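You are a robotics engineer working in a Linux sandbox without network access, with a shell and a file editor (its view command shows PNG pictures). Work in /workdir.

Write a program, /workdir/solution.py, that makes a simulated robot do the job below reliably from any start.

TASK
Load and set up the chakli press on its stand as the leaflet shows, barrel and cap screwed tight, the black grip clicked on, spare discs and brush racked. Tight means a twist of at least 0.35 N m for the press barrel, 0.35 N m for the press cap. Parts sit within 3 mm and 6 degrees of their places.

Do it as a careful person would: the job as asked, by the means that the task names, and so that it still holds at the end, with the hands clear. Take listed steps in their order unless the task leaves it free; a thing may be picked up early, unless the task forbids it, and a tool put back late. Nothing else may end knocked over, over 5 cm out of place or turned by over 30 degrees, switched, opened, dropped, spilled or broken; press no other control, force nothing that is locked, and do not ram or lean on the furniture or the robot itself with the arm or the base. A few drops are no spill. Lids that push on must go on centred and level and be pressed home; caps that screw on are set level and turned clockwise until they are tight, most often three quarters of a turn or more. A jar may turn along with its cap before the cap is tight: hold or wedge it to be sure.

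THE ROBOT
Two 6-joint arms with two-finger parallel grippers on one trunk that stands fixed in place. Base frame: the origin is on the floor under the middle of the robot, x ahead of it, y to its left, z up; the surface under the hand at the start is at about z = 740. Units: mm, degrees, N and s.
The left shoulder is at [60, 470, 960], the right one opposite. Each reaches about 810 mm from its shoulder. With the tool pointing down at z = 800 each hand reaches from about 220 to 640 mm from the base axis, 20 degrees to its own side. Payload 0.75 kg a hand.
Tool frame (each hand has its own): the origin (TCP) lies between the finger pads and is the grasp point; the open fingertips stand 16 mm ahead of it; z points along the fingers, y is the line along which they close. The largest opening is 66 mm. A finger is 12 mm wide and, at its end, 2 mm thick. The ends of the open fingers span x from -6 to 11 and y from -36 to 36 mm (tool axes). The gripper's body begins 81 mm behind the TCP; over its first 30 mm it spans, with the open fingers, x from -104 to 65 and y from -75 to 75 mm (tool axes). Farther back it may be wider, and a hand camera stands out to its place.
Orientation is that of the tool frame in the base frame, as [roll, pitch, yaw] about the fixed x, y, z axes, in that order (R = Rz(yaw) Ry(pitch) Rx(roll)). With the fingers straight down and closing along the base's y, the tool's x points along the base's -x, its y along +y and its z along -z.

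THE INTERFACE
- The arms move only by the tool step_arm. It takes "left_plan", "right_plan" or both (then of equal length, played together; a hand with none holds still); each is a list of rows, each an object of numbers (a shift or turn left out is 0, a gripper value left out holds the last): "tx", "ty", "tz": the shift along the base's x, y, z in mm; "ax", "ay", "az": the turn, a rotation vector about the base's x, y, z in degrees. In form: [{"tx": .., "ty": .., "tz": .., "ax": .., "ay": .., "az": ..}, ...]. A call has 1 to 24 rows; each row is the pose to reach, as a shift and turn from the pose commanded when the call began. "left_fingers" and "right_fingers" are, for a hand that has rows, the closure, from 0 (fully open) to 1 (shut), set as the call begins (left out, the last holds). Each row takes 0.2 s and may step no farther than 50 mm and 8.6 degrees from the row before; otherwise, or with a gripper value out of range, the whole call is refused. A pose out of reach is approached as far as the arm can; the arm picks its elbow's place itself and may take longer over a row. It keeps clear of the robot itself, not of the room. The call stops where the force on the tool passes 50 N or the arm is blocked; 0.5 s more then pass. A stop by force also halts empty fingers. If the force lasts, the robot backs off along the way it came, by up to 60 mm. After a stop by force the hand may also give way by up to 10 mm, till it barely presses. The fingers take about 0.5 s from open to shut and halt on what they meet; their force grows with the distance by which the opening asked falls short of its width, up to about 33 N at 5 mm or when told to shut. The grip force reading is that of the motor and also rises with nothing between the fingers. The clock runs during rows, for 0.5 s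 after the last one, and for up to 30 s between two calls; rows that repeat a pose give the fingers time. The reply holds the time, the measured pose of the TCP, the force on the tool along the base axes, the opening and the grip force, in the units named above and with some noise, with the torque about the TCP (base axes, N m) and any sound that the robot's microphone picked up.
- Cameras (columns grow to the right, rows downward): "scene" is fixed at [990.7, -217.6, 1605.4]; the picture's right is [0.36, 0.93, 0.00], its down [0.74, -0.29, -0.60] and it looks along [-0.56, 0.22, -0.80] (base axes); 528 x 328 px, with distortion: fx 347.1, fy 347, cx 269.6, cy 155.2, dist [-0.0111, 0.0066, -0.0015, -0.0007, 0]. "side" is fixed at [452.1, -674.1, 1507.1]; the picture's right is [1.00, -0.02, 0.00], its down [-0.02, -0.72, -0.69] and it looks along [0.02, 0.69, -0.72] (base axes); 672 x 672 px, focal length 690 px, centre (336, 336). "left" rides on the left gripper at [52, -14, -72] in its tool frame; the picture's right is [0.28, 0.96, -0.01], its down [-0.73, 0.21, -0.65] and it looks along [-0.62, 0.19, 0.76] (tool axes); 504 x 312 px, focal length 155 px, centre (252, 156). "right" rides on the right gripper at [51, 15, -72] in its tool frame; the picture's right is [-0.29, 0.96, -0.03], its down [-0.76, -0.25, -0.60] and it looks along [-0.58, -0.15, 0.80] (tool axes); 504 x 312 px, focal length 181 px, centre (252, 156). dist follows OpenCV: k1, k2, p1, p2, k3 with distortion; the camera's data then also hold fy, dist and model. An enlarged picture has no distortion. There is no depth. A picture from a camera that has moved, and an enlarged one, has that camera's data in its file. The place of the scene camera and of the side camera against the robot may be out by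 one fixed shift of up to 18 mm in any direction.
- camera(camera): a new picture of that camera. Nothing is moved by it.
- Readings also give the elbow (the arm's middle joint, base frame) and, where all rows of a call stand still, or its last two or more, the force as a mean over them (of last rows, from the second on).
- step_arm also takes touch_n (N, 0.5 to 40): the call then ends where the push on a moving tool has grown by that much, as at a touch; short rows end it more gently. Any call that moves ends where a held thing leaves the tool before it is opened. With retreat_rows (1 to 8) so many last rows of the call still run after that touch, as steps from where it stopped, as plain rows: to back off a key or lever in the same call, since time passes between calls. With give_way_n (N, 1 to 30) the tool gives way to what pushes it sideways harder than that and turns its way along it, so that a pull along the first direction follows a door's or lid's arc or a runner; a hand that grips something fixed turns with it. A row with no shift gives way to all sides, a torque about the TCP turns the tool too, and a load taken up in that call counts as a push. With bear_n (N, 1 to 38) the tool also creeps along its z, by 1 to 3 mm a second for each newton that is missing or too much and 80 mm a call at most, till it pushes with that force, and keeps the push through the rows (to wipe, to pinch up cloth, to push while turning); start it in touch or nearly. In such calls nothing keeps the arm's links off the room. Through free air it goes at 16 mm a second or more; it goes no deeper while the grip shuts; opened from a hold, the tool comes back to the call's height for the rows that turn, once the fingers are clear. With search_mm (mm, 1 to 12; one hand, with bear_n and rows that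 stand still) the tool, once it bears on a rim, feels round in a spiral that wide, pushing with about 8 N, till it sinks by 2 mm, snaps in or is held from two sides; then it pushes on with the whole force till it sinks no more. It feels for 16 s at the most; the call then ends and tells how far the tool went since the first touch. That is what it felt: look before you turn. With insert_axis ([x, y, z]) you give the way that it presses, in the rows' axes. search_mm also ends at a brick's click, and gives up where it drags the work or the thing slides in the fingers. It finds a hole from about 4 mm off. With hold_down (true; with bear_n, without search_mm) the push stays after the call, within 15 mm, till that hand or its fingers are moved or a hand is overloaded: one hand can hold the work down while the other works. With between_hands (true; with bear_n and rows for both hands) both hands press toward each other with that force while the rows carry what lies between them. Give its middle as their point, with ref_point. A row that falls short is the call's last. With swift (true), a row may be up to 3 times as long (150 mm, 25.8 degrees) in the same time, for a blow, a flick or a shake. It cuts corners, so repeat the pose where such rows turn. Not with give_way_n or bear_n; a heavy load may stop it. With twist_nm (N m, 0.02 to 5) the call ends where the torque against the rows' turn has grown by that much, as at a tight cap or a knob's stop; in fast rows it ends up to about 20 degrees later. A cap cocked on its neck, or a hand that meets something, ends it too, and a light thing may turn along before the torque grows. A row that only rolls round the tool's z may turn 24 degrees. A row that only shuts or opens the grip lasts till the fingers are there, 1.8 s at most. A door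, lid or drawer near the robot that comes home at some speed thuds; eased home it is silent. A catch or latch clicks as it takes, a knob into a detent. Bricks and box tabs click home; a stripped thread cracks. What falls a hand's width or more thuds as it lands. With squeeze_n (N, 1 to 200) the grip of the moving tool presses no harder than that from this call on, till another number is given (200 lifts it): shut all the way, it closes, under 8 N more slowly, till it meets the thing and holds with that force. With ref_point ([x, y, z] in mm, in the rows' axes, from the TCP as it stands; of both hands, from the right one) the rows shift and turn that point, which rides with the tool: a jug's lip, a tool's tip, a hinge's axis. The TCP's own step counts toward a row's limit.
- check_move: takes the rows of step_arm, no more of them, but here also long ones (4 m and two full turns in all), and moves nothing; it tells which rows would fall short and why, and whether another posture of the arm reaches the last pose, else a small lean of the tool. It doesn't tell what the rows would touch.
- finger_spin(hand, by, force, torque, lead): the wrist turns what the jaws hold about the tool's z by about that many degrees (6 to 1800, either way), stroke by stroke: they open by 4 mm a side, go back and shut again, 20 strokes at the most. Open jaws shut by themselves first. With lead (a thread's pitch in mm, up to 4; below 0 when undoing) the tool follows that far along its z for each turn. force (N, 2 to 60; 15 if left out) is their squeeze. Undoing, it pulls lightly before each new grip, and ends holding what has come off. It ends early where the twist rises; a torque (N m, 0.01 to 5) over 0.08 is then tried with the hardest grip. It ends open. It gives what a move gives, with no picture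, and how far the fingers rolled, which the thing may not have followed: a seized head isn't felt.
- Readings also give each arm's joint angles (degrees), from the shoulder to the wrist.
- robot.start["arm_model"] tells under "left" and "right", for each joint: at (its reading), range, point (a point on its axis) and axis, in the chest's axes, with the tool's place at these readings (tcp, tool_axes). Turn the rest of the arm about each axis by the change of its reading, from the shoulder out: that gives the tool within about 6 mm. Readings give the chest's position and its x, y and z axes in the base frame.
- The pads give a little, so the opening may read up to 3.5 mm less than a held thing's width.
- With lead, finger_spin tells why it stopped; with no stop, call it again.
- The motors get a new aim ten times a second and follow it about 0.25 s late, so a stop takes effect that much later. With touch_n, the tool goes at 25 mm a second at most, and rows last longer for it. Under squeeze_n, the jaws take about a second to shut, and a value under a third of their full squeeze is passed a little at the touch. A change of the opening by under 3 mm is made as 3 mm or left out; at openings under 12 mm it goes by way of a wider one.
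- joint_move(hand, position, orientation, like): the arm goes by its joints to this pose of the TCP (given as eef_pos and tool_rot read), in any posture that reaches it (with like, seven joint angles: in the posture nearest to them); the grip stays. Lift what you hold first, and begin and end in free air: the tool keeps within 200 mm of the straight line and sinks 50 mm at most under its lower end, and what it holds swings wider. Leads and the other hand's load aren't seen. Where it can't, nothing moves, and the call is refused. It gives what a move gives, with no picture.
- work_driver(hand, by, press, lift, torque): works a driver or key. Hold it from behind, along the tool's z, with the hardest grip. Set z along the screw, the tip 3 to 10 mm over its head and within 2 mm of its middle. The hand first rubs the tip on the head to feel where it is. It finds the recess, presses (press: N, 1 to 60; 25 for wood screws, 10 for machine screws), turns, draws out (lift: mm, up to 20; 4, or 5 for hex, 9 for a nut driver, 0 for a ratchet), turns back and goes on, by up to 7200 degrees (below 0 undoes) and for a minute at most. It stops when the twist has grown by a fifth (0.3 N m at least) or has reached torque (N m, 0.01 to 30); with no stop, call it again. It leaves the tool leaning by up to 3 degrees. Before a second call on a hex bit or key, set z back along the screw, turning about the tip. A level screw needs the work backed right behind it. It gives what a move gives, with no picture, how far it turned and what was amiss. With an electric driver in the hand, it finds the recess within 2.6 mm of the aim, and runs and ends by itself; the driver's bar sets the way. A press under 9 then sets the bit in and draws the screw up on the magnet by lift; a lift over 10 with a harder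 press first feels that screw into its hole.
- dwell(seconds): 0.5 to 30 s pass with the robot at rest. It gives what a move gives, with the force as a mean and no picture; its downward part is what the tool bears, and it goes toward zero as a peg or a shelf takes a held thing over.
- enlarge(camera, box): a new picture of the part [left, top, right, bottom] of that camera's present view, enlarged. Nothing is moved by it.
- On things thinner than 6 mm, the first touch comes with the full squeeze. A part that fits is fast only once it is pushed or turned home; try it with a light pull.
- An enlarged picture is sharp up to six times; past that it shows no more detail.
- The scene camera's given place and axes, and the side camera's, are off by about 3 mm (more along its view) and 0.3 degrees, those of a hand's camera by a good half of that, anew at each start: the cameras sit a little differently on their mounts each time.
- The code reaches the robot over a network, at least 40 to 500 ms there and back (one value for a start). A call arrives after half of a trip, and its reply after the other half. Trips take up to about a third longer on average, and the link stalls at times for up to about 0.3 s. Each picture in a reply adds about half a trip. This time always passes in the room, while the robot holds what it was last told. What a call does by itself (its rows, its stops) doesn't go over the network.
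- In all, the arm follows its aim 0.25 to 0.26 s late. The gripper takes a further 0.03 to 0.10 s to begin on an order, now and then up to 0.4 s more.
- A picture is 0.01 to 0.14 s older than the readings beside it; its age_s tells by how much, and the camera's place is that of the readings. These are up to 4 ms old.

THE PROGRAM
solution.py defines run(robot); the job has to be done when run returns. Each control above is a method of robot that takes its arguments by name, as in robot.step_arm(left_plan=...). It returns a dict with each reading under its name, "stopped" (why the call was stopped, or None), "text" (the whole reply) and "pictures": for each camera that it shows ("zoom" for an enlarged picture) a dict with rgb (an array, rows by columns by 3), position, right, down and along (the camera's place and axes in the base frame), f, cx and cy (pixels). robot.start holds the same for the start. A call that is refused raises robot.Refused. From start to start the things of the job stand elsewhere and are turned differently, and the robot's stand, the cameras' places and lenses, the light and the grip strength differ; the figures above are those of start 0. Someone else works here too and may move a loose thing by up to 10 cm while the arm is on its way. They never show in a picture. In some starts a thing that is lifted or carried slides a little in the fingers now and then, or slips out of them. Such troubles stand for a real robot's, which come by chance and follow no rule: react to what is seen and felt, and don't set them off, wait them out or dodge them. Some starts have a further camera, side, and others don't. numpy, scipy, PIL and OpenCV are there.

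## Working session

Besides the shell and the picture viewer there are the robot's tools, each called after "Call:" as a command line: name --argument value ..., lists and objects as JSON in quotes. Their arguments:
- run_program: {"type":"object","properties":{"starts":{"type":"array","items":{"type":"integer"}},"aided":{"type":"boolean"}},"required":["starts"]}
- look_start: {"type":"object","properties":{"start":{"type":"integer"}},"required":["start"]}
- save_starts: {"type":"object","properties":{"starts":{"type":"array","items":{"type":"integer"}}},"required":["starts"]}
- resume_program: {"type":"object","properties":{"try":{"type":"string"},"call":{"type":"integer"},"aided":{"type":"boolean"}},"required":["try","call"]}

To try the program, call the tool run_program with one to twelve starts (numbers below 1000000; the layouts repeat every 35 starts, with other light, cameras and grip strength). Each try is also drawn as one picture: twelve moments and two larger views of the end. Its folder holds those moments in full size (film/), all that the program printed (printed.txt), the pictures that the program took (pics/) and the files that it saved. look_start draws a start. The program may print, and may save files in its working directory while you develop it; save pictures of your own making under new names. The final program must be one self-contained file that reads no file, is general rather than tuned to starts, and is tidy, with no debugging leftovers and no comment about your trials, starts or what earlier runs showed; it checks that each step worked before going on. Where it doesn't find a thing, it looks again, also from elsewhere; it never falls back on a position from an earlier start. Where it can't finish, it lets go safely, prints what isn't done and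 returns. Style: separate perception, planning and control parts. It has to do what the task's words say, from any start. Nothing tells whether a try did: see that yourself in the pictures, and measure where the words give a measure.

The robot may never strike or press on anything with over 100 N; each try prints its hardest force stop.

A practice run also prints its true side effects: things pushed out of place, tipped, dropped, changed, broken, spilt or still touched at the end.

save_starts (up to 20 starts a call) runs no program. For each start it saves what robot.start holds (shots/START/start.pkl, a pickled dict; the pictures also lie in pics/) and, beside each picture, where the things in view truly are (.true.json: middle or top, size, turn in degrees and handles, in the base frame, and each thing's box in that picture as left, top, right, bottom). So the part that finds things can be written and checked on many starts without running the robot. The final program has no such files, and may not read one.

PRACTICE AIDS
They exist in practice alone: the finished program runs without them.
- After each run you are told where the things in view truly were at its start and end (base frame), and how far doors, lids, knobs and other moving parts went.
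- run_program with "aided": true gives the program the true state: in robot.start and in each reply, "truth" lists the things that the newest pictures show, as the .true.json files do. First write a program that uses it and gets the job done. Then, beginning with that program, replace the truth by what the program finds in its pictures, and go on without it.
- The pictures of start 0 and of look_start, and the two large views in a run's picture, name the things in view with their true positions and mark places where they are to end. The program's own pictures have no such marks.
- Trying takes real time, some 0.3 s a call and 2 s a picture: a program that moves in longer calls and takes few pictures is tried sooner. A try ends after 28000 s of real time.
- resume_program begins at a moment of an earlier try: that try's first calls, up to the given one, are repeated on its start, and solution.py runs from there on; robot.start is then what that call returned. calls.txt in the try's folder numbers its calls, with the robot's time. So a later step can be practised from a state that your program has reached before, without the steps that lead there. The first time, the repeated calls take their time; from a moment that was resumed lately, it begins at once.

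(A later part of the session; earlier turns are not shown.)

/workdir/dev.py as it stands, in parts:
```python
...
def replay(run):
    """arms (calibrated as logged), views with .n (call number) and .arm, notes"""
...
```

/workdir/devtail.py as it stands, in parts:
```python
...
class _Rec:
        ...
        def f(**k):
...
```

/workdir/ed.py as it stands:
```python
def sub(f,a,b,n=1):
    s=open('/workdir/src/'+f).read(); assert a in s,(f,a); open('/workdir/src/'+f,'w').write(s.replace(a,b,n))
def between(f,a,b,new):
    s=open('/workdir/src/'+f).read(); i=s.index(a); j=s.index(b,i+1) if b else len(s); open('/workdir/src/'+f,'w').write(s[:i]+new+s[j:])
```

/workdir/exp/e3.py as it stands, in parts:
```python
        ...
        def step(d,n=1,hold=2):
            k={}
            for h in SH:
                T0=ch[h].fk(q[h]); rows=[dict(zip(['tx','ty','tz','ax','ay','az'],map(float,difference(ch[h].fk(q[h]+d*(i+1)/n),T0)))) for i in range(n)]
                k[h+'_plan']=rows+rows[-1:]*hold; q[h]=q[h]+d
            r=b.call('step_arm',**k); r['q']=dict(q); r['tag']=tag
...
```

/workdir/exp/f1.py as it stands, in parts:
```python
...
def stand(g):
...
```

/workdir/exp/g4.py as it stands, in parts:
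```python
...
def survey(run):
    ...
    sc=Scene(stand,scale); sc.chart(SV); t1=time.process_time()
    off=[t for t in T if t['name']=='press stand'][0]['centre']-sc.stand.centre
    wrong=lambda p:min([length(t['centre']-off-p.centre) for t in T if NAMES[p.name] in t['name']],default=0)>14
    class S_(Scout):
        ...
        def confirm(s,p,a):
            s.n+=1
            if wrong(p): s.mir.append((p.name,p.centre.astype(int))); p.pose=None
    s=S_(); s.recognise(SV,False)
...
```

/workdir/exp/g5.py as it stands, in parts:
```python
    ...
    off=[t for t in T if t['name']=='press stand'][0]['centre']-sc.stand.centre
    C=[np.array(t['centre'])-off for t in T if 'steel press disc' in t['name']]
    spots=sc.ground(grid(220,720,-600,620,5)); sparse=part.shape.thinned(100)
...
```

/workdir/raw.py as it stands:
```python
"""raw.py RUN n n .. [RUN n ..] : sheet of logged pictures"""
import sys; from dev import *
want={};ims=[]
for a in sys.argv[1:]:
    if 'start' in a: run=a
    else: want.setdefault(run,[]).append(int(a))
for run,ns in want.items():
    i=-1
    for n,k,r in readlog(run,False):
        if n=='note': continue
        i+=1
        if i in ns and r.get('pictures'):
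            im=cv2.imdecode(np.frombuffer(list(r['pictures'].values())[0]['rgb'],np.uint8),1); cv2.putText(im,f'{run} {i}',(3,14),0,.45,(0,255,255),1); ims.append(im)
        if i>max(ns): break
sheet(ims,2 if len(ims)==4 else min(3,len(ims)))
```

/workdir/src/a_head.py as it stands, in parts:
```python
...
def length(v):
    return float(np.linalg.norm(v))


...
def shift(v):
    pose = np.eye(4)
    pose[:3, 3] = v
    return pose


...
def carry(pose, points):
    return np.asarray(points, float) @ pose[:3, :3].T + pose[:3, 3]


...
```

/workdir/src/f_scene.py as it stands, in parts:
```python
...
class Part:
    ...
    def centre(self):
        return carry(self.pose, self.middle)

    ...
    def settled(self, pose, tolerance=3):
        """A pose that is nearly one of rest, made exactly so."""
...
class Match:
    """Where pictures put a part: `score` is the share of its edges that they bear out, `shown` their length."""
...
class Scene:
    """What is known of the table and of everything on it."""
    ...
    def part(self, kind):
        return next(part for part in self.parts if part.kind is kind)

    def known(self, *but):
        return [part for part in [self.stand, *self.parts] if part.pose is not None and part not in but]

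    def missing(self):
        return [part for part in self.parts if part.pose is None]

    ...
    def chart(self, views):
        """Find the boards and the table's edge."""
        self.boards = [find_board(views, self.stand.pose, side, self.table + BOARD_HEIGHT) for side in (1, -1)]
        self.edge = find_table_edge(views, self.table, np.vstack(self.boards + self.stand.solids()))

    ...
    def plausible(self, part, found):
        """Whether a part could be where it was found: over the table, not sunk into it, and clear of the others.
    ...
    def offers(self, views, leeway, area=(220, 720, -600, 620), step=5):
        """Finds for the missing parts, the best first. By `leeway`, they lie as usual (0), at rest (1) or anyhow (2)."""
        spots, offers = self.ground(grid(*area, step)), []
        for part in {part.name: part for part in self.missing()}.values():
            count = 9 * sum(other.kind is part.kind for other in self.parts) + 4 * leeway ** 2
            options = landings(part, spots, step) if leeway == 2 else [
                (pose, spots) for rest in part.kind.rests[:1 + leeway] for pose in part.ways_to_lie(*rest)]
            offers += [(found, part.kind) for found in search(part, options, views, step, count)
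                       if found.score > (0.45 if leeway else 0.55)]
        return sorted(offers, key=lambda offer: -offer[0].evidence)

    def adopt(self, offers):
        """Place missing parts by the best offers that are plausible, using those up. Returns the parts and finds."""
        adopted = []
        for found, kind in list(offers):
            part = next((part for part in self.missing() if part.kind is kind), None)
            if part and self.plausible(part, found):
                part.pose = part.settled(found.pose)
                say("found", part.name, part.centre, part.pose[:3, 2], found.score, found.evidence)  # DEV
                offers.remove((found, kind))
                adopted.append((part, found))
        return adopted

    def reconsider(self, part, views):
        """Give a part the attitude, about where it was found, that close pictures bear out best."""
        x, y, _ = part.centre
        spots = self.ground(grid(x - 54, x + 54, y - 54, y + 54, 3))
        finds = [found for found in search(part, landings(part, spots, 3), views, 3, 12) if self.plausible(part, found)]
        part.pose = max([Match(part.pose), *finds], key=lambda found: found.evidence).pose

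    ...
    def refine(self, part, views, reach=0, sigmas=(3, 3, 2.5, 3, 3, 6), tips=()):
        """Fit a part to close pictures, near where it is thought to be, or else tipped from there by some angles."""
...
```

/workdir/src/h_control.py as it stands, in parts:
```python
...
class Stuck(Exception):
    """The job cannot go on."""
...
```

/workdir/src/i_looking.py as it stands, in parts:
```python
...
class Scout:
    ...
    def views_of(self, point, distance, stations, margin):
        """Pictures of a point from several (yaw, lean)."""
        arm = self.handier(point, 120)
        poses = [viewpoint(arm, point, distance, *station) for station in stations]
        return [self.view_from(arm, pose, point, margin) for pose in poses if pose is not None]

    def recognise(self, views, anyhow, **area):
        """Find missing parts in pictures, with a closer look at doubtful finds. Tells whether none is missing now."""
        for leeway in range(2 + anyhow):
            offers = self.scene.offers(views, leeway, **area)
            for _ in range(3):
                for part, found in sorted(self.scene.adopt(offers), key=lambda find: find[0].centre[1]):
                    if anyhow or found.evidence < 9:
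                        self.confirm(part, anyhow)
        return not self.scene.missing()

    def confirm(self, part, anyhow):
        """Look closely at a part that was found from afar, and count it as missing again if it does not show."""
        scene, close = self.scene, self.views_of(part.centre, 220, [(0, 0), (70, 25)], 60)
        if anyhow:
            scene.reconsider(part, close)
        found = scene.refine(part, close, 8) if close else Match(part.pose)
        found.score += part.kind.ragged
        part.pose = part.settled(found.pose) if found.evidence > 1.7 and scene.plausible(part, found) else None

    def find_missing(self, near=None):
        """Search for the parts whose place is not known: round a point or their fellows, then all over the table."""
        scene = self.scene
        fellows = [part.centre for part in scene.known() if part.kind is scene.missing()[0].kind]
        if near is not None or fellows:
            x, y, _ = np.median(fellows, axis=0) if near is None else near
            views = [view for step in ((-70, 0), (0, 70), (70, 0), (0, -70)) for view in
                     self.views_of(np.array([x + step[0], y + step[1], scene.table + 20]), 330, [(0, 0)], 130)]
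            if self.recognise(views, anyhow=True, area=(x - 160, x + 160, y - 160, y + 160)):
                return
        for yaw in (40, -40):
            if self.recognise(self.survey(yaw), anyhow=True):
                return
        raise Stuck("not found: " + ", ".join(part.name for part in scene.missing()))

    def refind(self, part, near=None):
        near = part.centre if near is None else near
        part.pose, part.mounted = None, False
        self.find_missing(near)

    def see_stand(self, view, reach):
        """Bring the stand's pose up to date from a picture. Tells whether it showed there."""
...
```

```bash
cd /workdir && for r in 037_start23 037_start28 030_start13; do echo == $r; ./lg $r | sed -n '/table edge/,/stand shift/p' | cut -c1-110 | grep -E "brush|spare|shift"; done
```

```text
== 037_start23
82 found spare disc [584.56 -419.1 781.7] [-0.9 0.1 -0.] 0.6 4.06
82 found spare disc [463.68 -395.8 785.2] [-0.9 0.2 -0.] 0.5 2.82
82 found spare disc [494.25 -402.1 783.8] [-0.9 0.2 -0.] 0.5 2.78
82 found spare disc [523.94 -407.9 783.7] [-0.9 0.1 -0.] 0.5 2.21
82 found spare disc [434.34 -391.0 780.8] [-0.9 0.1 -0.] 0.5 1.57
82 found spare disc [724.22 -176.8 771.4] [-0.0 1. -0.] 0.4 0.82
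88 see spare disc 0.62 334 [0.0 0.0 0.5] [-0.0 -0.2 -0.2]
92 see spare disc 0.64 326 [0.1 0.0 -1.1] [-0.0 -0.1 -0.3]
96 see spare disc 0.64 308 [-0.4 -0.2 -1.1] [-0.0 -0.2 0.2]
100 see spare disc 0.67 310 [-0.1 -0.8 -2.5] [-0.0 -0.0 0.1]
104 see spare disc 0.67 316 [-0.7 -0.0 1.3] [-0.0 -0.1 -0.4]
112 see spare disc 0.26 304 [1.3 2.2 6.4] [-3.2 -0.0 -2.2]
160 found brush [579.62 -337.7 804.7] [0. 0. 1.] 0.7 7.61
160 found spare disc [683.51 59.0 766.1] [0.7 -0.3 0.5] 0.5 1.83
164 see brush 0.54 397 [0.9 0.1 0.1] [0.1 -0.3 -0.0]
168 see spare disc 0.39 394 [-4.6 -2.8 3.5] [0.0 0.1 0.0]
168 found spare disc [666.03 -204.2 768.3] [0.8 0.0 0.5] 0.4 1.44
172 see spare disc 0.41 304 [-0.3 -0.2 0.8] [-0.1 -0.4 -0.5]
172 found spare disc [666.03 -204.2 768.3] [0.8 0.0 0.5] 0.4 1.44
176 see spare disc 0.47 372 [4.5 -1.1 3.5] [0.0 -0.9 -0.5]
210 found spare disc [590.98 -253.0 775.5] [-0.0 -0.9 0.1] 0.5 3.06
216 see spare disc 0.01 320 [5.4 -3.7 -0.5] [1.0 -0.1 -1.1]
216 found spare disc [553.86 -412.7 784.2] [-0.9 0.1 -0.] 0.5 2.92
220 see spare disc 0.62 338 [0.4 0.0 -0.7] [-0.0 -0.0 -0.0]
220 stand shift [-120. 0. -0.] [] 74.39 4.04
== 037_start28
82 found brush [497.16 -294.5 795.4] [0. 0. 1.] 0.7 6.97
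82 found spare disc [417.36 -386.5 783.6] [1. 0.0 -0.] 0.6 5.03
82 found spare disc [479.61 -383.0 775.1] [1. 0.0 -0.] 0.6 4.99
82 found spare disc [537.43 -381.6 775.2] [1. 0.0 -0.] 0.6 4.99
82 found spare disc [371.04 -373.5 776.0] [1. -0.0 0.] 0.6 4.07
82 found spare disc [507.23 -384.9 778.0] [1. -0. -0.] 0.5 2.87
82 found spare disc [671.76 84.2 769.7] [-0.9 0.1 -0.1] 0.5 2.08
88 see spare disc 0.75 304 [3.9 0.9 -7.4] [0.0 0.0 1.3]
92 see spare disc 0.68 332 [1.1 1.7 -2.2] [-0. 0.0 1.9]
96 see spare disc 0.7 348 [-0.18 -0.9 0.1] [-0.0 0.0 -0.3]
100 see spare disc 0.73 338 [0.0 -0.7 -0.2] [0. -0.0 0.4]
104 see spare disc 0.76 310 [-0.2 -1.0 0.0] [0.0 0.2 -0.2]
108 see brush 0.61 400 [-0.4 -1.2 0.6] [-0.3 -0.2 -0.0]
112 see spare disc 0.25 292 [7.1 -3.7 -1.8] [0.1 0.3 -1.7]
122 found spare disc [690.84 91.2 763.9] [-0.2 0.9 0.0] 0.5 1.65
126 see spare disc 0.26 304 [-0.7 -1.4 -0.4] [-2.7 -0.5 -7.0]
160 found spare disc [397.94 -38.0 783.9] [0.5 0.7 0.3] 0.6 5.08
164 see spare disc 0.6 148 [0.15 -0.9 3.0] [0.0 -0.0 0.0]
164 stand shift [0. 0. 0.] ['spare disc'] 11.12 11.12
== 030_start13
82 found brush [448.57 -348.0 786.0] [0. -0. 1.] 0.6 7.18
82 found spare disc [428.3 -441.9 765.98] [1. 0.0 -0.] 0.6 6.49
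82 found spare disc [457.75 -440.6 768.0] [-1. -0.0 -0.] 0.6 5.69
82 found spare disc [485.96 -440.3 765.5] [-1. -0. 0.] 0.6 4.77
82 found spare disc [398.67 -443.0 763.5] [-1. 0.0 0.0] 0.6 4.39
82 found spare disc [370.09 -443.1 765.7] [-1. -0. 0.] 0.5 3.55
82 found spare disc [669.57 -180.4 755.8] [0.1 0.9 0.0] 0.5 3.35
88 see spare disc 0.65 432 [1.0 0.7 -0.8] [0.0 -0.4 0.8]
92 see spare disc 0.65 444 [1.4 1.3 1.0] [0.0 -3.2 2.1]
96 see spare disc 0.67 438 [0.5 0.8 -0.8] [0.0 -0.1 0.1]
100 see spare disc 0.64 432 [0.0 0.4 -2.7] [0.0 -0.2 0.0]
104 see spare disc 0.68 440 [1.1 0.7 -0.7] [0.0 -0.2 0.7]
108 see brush 0.58 495 [-0.0 1.3 -0.6] [0.4 -0.1 0.0]
116 see spare disc 0.21 446 [-7.4 4.8 4.4] [-0.9 0.1 0.5]
132 found spare disc [640.85 -175.3 754.0] [0.1 0.9 0.0] 0.5 3.23
138 see spare disc 0.25 412 [1.4 1.5 -0.7] [3. -0.5 10.8]
138 found spare disc [631.51 -209.8 754.1] [0.2 0.9 0.] 0.5 2.06
142 see spare disc 0.21 444 [2.3 -3.1 -3.2] [-0.8 0.2 0.1]
176 found spare disc [322.62 -447.2 762.9] [-0.9 0.1 0.0] 0.4 1.38
182 see spare disc 0.7 438 [-0.31 0.7 2.2] [-0.3 -3.2 2.7]
182 stand shift [-70. 50. -0.] [] 11.72 1.44
```

```bash
cd /workdir && cat > exp/g6.py <<'EOF'
"""do the confirm views find all discs?"""
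import sys; sys.path.insert(0,'/workdir')
import dev
from dev import *
dev.say=lambda *a:0
for run in sys.argv[1:]:
    A,V,N=replay(run); _,stand,scale,_=N['cal'][0]; n0=N['cal'][0][0]; n1=N['survey'][0][0]
    SV=[v for v in V if n0<v.n<=n1]; CV=[v for v in V if n1<v.n<=n1+22]; del V
    sc=Scene(stand,scale); sc.chart(SV); T=N['start']['truth']
    off=[t for t in T if t['name']=='press stand'][0]['centre']-sc.stand.centre
    C=[np.array(t['centre'])-off for t in T if 'steel press disc' in t['name']]
    for p in sc.parts[6:]: p.pose=shift([0,0,0])
    for nm,W in (('survey',SV),('both',SV+CV),('close',CV)):
        O=sc.offers(W,1); out=[]
        for c in C:
            r=[(i,f) for i,(f,_) in enumerate(O) if length(carry(f.pose,sc.parts[0].middle)-c)<12]
            out.append(f'#{r[0][0]} {r[0][1].score:.2f}/{r[0][1].evidence:.1f}' if r else 'none')
        bad=[f for f,_ in O if min(length(carry(f.pose,sc.parts[0].middle)-c) for c in C)>=12]
        print(run[9:],nm,len(W),*out,'bad',*[f'{f.evidence:.1f}' for f in bad[:4]],sep=' | ',flush=True)
EOF
(python exp/g6.py 030_start13 037_start28 035_start95 > v/1.txt & python exp/g6.py 037_start23 030_start4 037_start5 > v/2.txt; wait); cat v/1.txt v/2.txt; python raw.py 037_start23 86 88 90 92
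```

```text
13 | survey | 16 | none | #6 0.64/4.2 | #4 0.68/5.0 | #1 0.72/6.1 | #3 0.69/5.1 | #2 0.72/5.5 | bad | 9.9 | 4.2 | 3.3 | 2.9
13 | both | 26 | none | #5 0.73/7.3 | #4 0.77/8.1 | #1 0.81/9.0 | #2 0.80/8.8 | #3 0.80/8.7 | bad | 9.9 | 4.2 | 2.9 | 2.9
13 | close | 10 | #5 0.64/3.9 | #4 0.75/7.6 | #3 0.77/8.1 | #0 0.81/9.0 | #1 0.80/8.8 | #2 0.80/8.7 | bad
28 | survey | 16 | #5 0.63/4.1 | #2 0.66/5.0 | none | #3 0.69/5.0 | #7 0.55/2.9 | #4 0.67/5.0 | bad | 11.9 | 6.7 | 3.7 | 2.7
28 | both | 26 | #4 0.71/6.9 | #2 0.74/7.5 | #6 0.69/6.5 | #3 0.71/7.0 | #7 0.69/6.3 | #1 0.77/8.2 | bad | 11.9 | 6.7 | 3.7 | 2.7
28 | close | 10 | #1 0.77/8.0 | #2 0.74/7.5 | #4 0.69/6.5 | #3 0.71/7.0 | #5 0.69/6.3 | #0 0.77/8.2 | bad | 4.8 | 3.1 | 1.0
95 | survey | 16 | #12 0.52/2.3 | #11 0.54/2.5 | #13 0.50/1.8 | #7 0.56/3.4 | #10 0.55/2.7 | #3 0.62/4.1 | bad | 12.1 | 4.6 | 4.4 | 3.9
95 | both | 26 | #5 0.61/4.6 | #8 0.60/4.3 | #4 0.64/5.5 | #2 0.68/6.3 | #3 0.67/6.1 | #1 0.71/7.0 | bad | 12.1 | 4.6 | 4.4 | 3.9
95 | close | 10 | #5 0.67/4.6 | #3 0.66/5.5 | #4 0.64/5.5 | #1 0.68/6.3 | #2 0.67/6.1 | #0 0.71/7.0 | bad
23 | survey | 16 | #14 0.50/1.6 | #6 0.56/2.8 | #7 0.56/2.8 | #9 0.52/2.2 | #13 0.52/1.6 | #2 0.63/4.1 | bad | 5.4 | 4.2 | 3.1 | 2.9
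23 | both | 26 | #4 0.64/5.4 | #2 0.66/5.9 | #5 0.63/5.3 | #6 0.60/4.6 | #1 0.66/5.9 | #0 0.67/6.2 | bad | 5.4 | 4.2 | 2.9 | 2.4
23 | close | 10 | #0 0.68/6.2 | #3 0.66/5.9 | #4 0.63/5.3 | #5 0.60/4.6 | #2 0.66/5.9 | #1 0.67/6.2 | bad | 1.9
4 | survey | 16 | #11 0.50/1.8 | #6 0.55/3.3 | #5 0.61/3.5 | #9 0.55/2.6 | #10 0.52/2.2 | #3 0.59/4.1 | bad | 12.2 | 6.0 | 4.3 | 3.6
4 | both | 26 | #8 0.57/3.8 | #6 0.62/4.8 | #4 0.64/5.4 | #3 0.65/5.7 | #5 0.63/5.2 | #1 0.68/6.3 | bad | 12.2 | 6.0 | 4.3 | 3.6
4 | close | 10 | #4 0.66/5.3 | #1 0.68/6.1 | #3 0.64/5.4 | #2 0.65/5.7 | #5 0.63/5.2 | #0 0.68/6.3 | bad | 5.2
5 | survey | 16 | #2 0.75/6.6 | #3 0.72/6.1 | #7 0.67/5.3 | #4 0.71/6.0 | #6 0.72/5.7 | #5 0.72/5.8 | bad | 11.4 | 7.0 | 3.1 | 1.9
5 | both | 26 | #4 0.75/7.7 | #2 0.78/8.3 | #5 0.75/7.7 | #1 0.82/9.1 | #3 0.78/8.2 | #6 0.75/7.6 | bad | 9.3 | 7.0 | 3.1 | 1.7
5 | close | 10 | #3 0.78/8.0 | #1 0.78/8.3 | #4 0.75/7.7 | #0 0.82/9.0 | #2 0.78/8.2 | #5 0.78/7.3 | bad | 3.0
```

View /workdir/v/a.jpg

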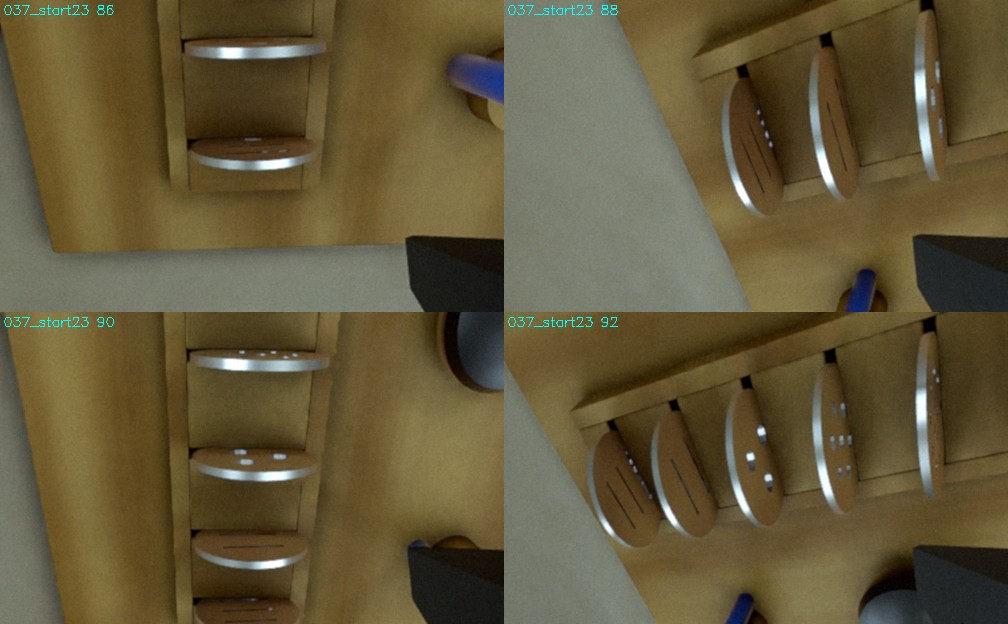

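```bash
cd /workdir && cat > e.py <<'EOF'
from ed import *
sub('f_scene.py','''Finds for the missing parts, the best first. By `leeway`, they lie''','''Finds for the missing parts. By `leeway`, these lie''')
sub('f_scene.py','''        return sorted(offers, key=lambda offer: -offer[0].evidence)
''','''        return offers
''')
sub('f_scene.py','''        for found, kind in list(offers):''','''        for found, kind in sorted(offers, key=lambda offer: -offer[0].evidence):''')
between('i_looking.py','    def recognise(self, views, anyhow','    def refind(self','''    def recognise(self, views, anyhow, **area):
        """Find missing parts in pictures, and in the close ones of doubtful finds. Tells whether none is missing now."""
        scene = self.scene
        for leeway in range(2 + anyhow):
            offers = scene.offers(views, leeway, **area)
            for _ in range(3):
                doubtful = [part for part, found in scene.adopt(offers) if anyhow or found.evidence < 9]
                close = [view for part in sorted(doubtful, key=lambda part: part.centre[1])
                         for view in self.confirm(part, anyhow)]
                if close:
                    offers += scene.offers(close, 0, **area)
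        return not scene.missing()

    def confirm(self, part, anyhow):
        """Take close pictures of a part that was found from afar; if it does not show in them, it is missing again."""
        scene, close = self.scene, self.views_of(part.centre, 220, [(0, 0), (70, 25)], 60)
        if anyhow:
            scene.reconsider(part, close)
        found = scene.refine(part, close, 8) if close else Match(part.pose)
        found.score += part.kind.ragged
        shows = found.evidence > 1.7 and found.shown > 90 * len(close) and scene.plausible(part, found)
        part.pose = part.settled(found.pose) if shows else None
        return close

    def find_missing(self, fell_at=None):
        """Search for the parts whose place is not known: where they fell or their fellows are, then all over."""
        scene, fell = self.scene, fell_at is not None
        hints = [fell_at] if fell else [part.centre for part in scene.known() if part.kind is scene.missing()[0].kind]
        if hints:
            x, y, _ = np.median(hints, axis=0)
            views = [view for step in ((-70, 0), (0, 70), (70, 0), (0, -70)) for view in
                     self.views_of(np.array([x + step[0], y + step[1], scene.table + 20]), 330, [(0, 0)], 130)]
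            if self.recognise(views, anyhow=fell, area=(x - 160, x + 160, y - 160, y + 160)):
                return
        for yaw, anyhow in ((40, fell), (-40, fell), (80, True)):
            if self.recognise(self.survey(yaw), anyhow):
                return
        raise Stuck("not found: " + ", ".join(part.name for part in scene.missing()))

''')
EOF
python e.py; sed -i 's/            if wrong(p): s.mir.append((p.name,p.centre.astype(int))); p.pose=None/&\n            return []/' exp/g4.py; python build.py exp/slip.py && python lint.py; for r in runs/03[0157]_*; do sed -n '/table edge/,/stand shift/p' $r/log.txt | grep " see " ; done | awk '{n=$3; if($4 !~ /^[0-9]/){s=$5;w=$6}else{s=$4;w=$5}; if(s>0.48){c[n]++; if(!(n in m)||w<m[n])m[n]=w; if(!(n in k)||s<k[n])k[n]=s}} END{for(n in c)print n,c[n],m[n],k[n]}'
```

```text
2790 lines
cpu24] 34 0.62 black
cpu47] 1 disc spare
cpu217] 1 disc spare
cpu30] 12 0.61 brush
cpu25] 47 0.56 black
cpu153] 1 disc spare
cpu31] 7 0.6 brush
cpu26] 25 0.59 black
cpu224] 1 disc spare
cpu32] 11 disc spare
cpu27] 27 0.55 brush
cpu33] 21 0.58 black
cpu28] 44 0.52 black
cpu133] 1 disc spare
cpu34] 9 0.58 black
cpu29] 26 0.6 black
cpu111] 1 0.54 brush
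cpu35] 5 disc spare
cpu186] 1 disc spare
cpu112] 1 disc spare
cpu36] 5 0.62 brush
cpu206] 1 disc spare
cpu141] 1 disc spare
cpu37] 6 disc spare
cpu165] 1 disc spare
cpu38] 6 0.66 black
cpu20] 5 disc spare
cpu44] 1 disc spare
cpu21] 23 0.61 brush
cpu96] 1 disc spare
cpu68] 1 disc spare
cpu45] 2 0.54 brush
cpu22] 59 0.53 black
cpu117] 1 disc spare
cpu74] 1 disc spare
cpu196] 1 disc spare
cpu23] 43 0.54 barrel
```

```bash
cd /workdir && for r in runs/03[0157]_*; do sed -n '/table edge/,/stand shift/p' $r/log.txt | grep " see " ; done | sed -E 's/^.*\] +see //; s/(spare|star|black|wing) [a-z]+/\1/' | awk '{n=$1;s=$2;w=$3; if(s>0.48){c[n]++; if(!(n in m)||w<m[n])m[n]=w; e=(s-0.4)*sqrt(w); if(!(n in k)||e<k[n])k[n]=e}} END{for(n in c)print n,c[n],m[n],k[n]}'
```

```text
star 2 580 9.63328
barrel 1 1327 9.83556
cap 14 1145 9.88556
dough 17 650 7.39358
ring 1 1542 10.9951
plunger 31 832 5.38498
brush 44 352 2.2514
black 11 482 9.33809
spare 282 38 1.23288
```

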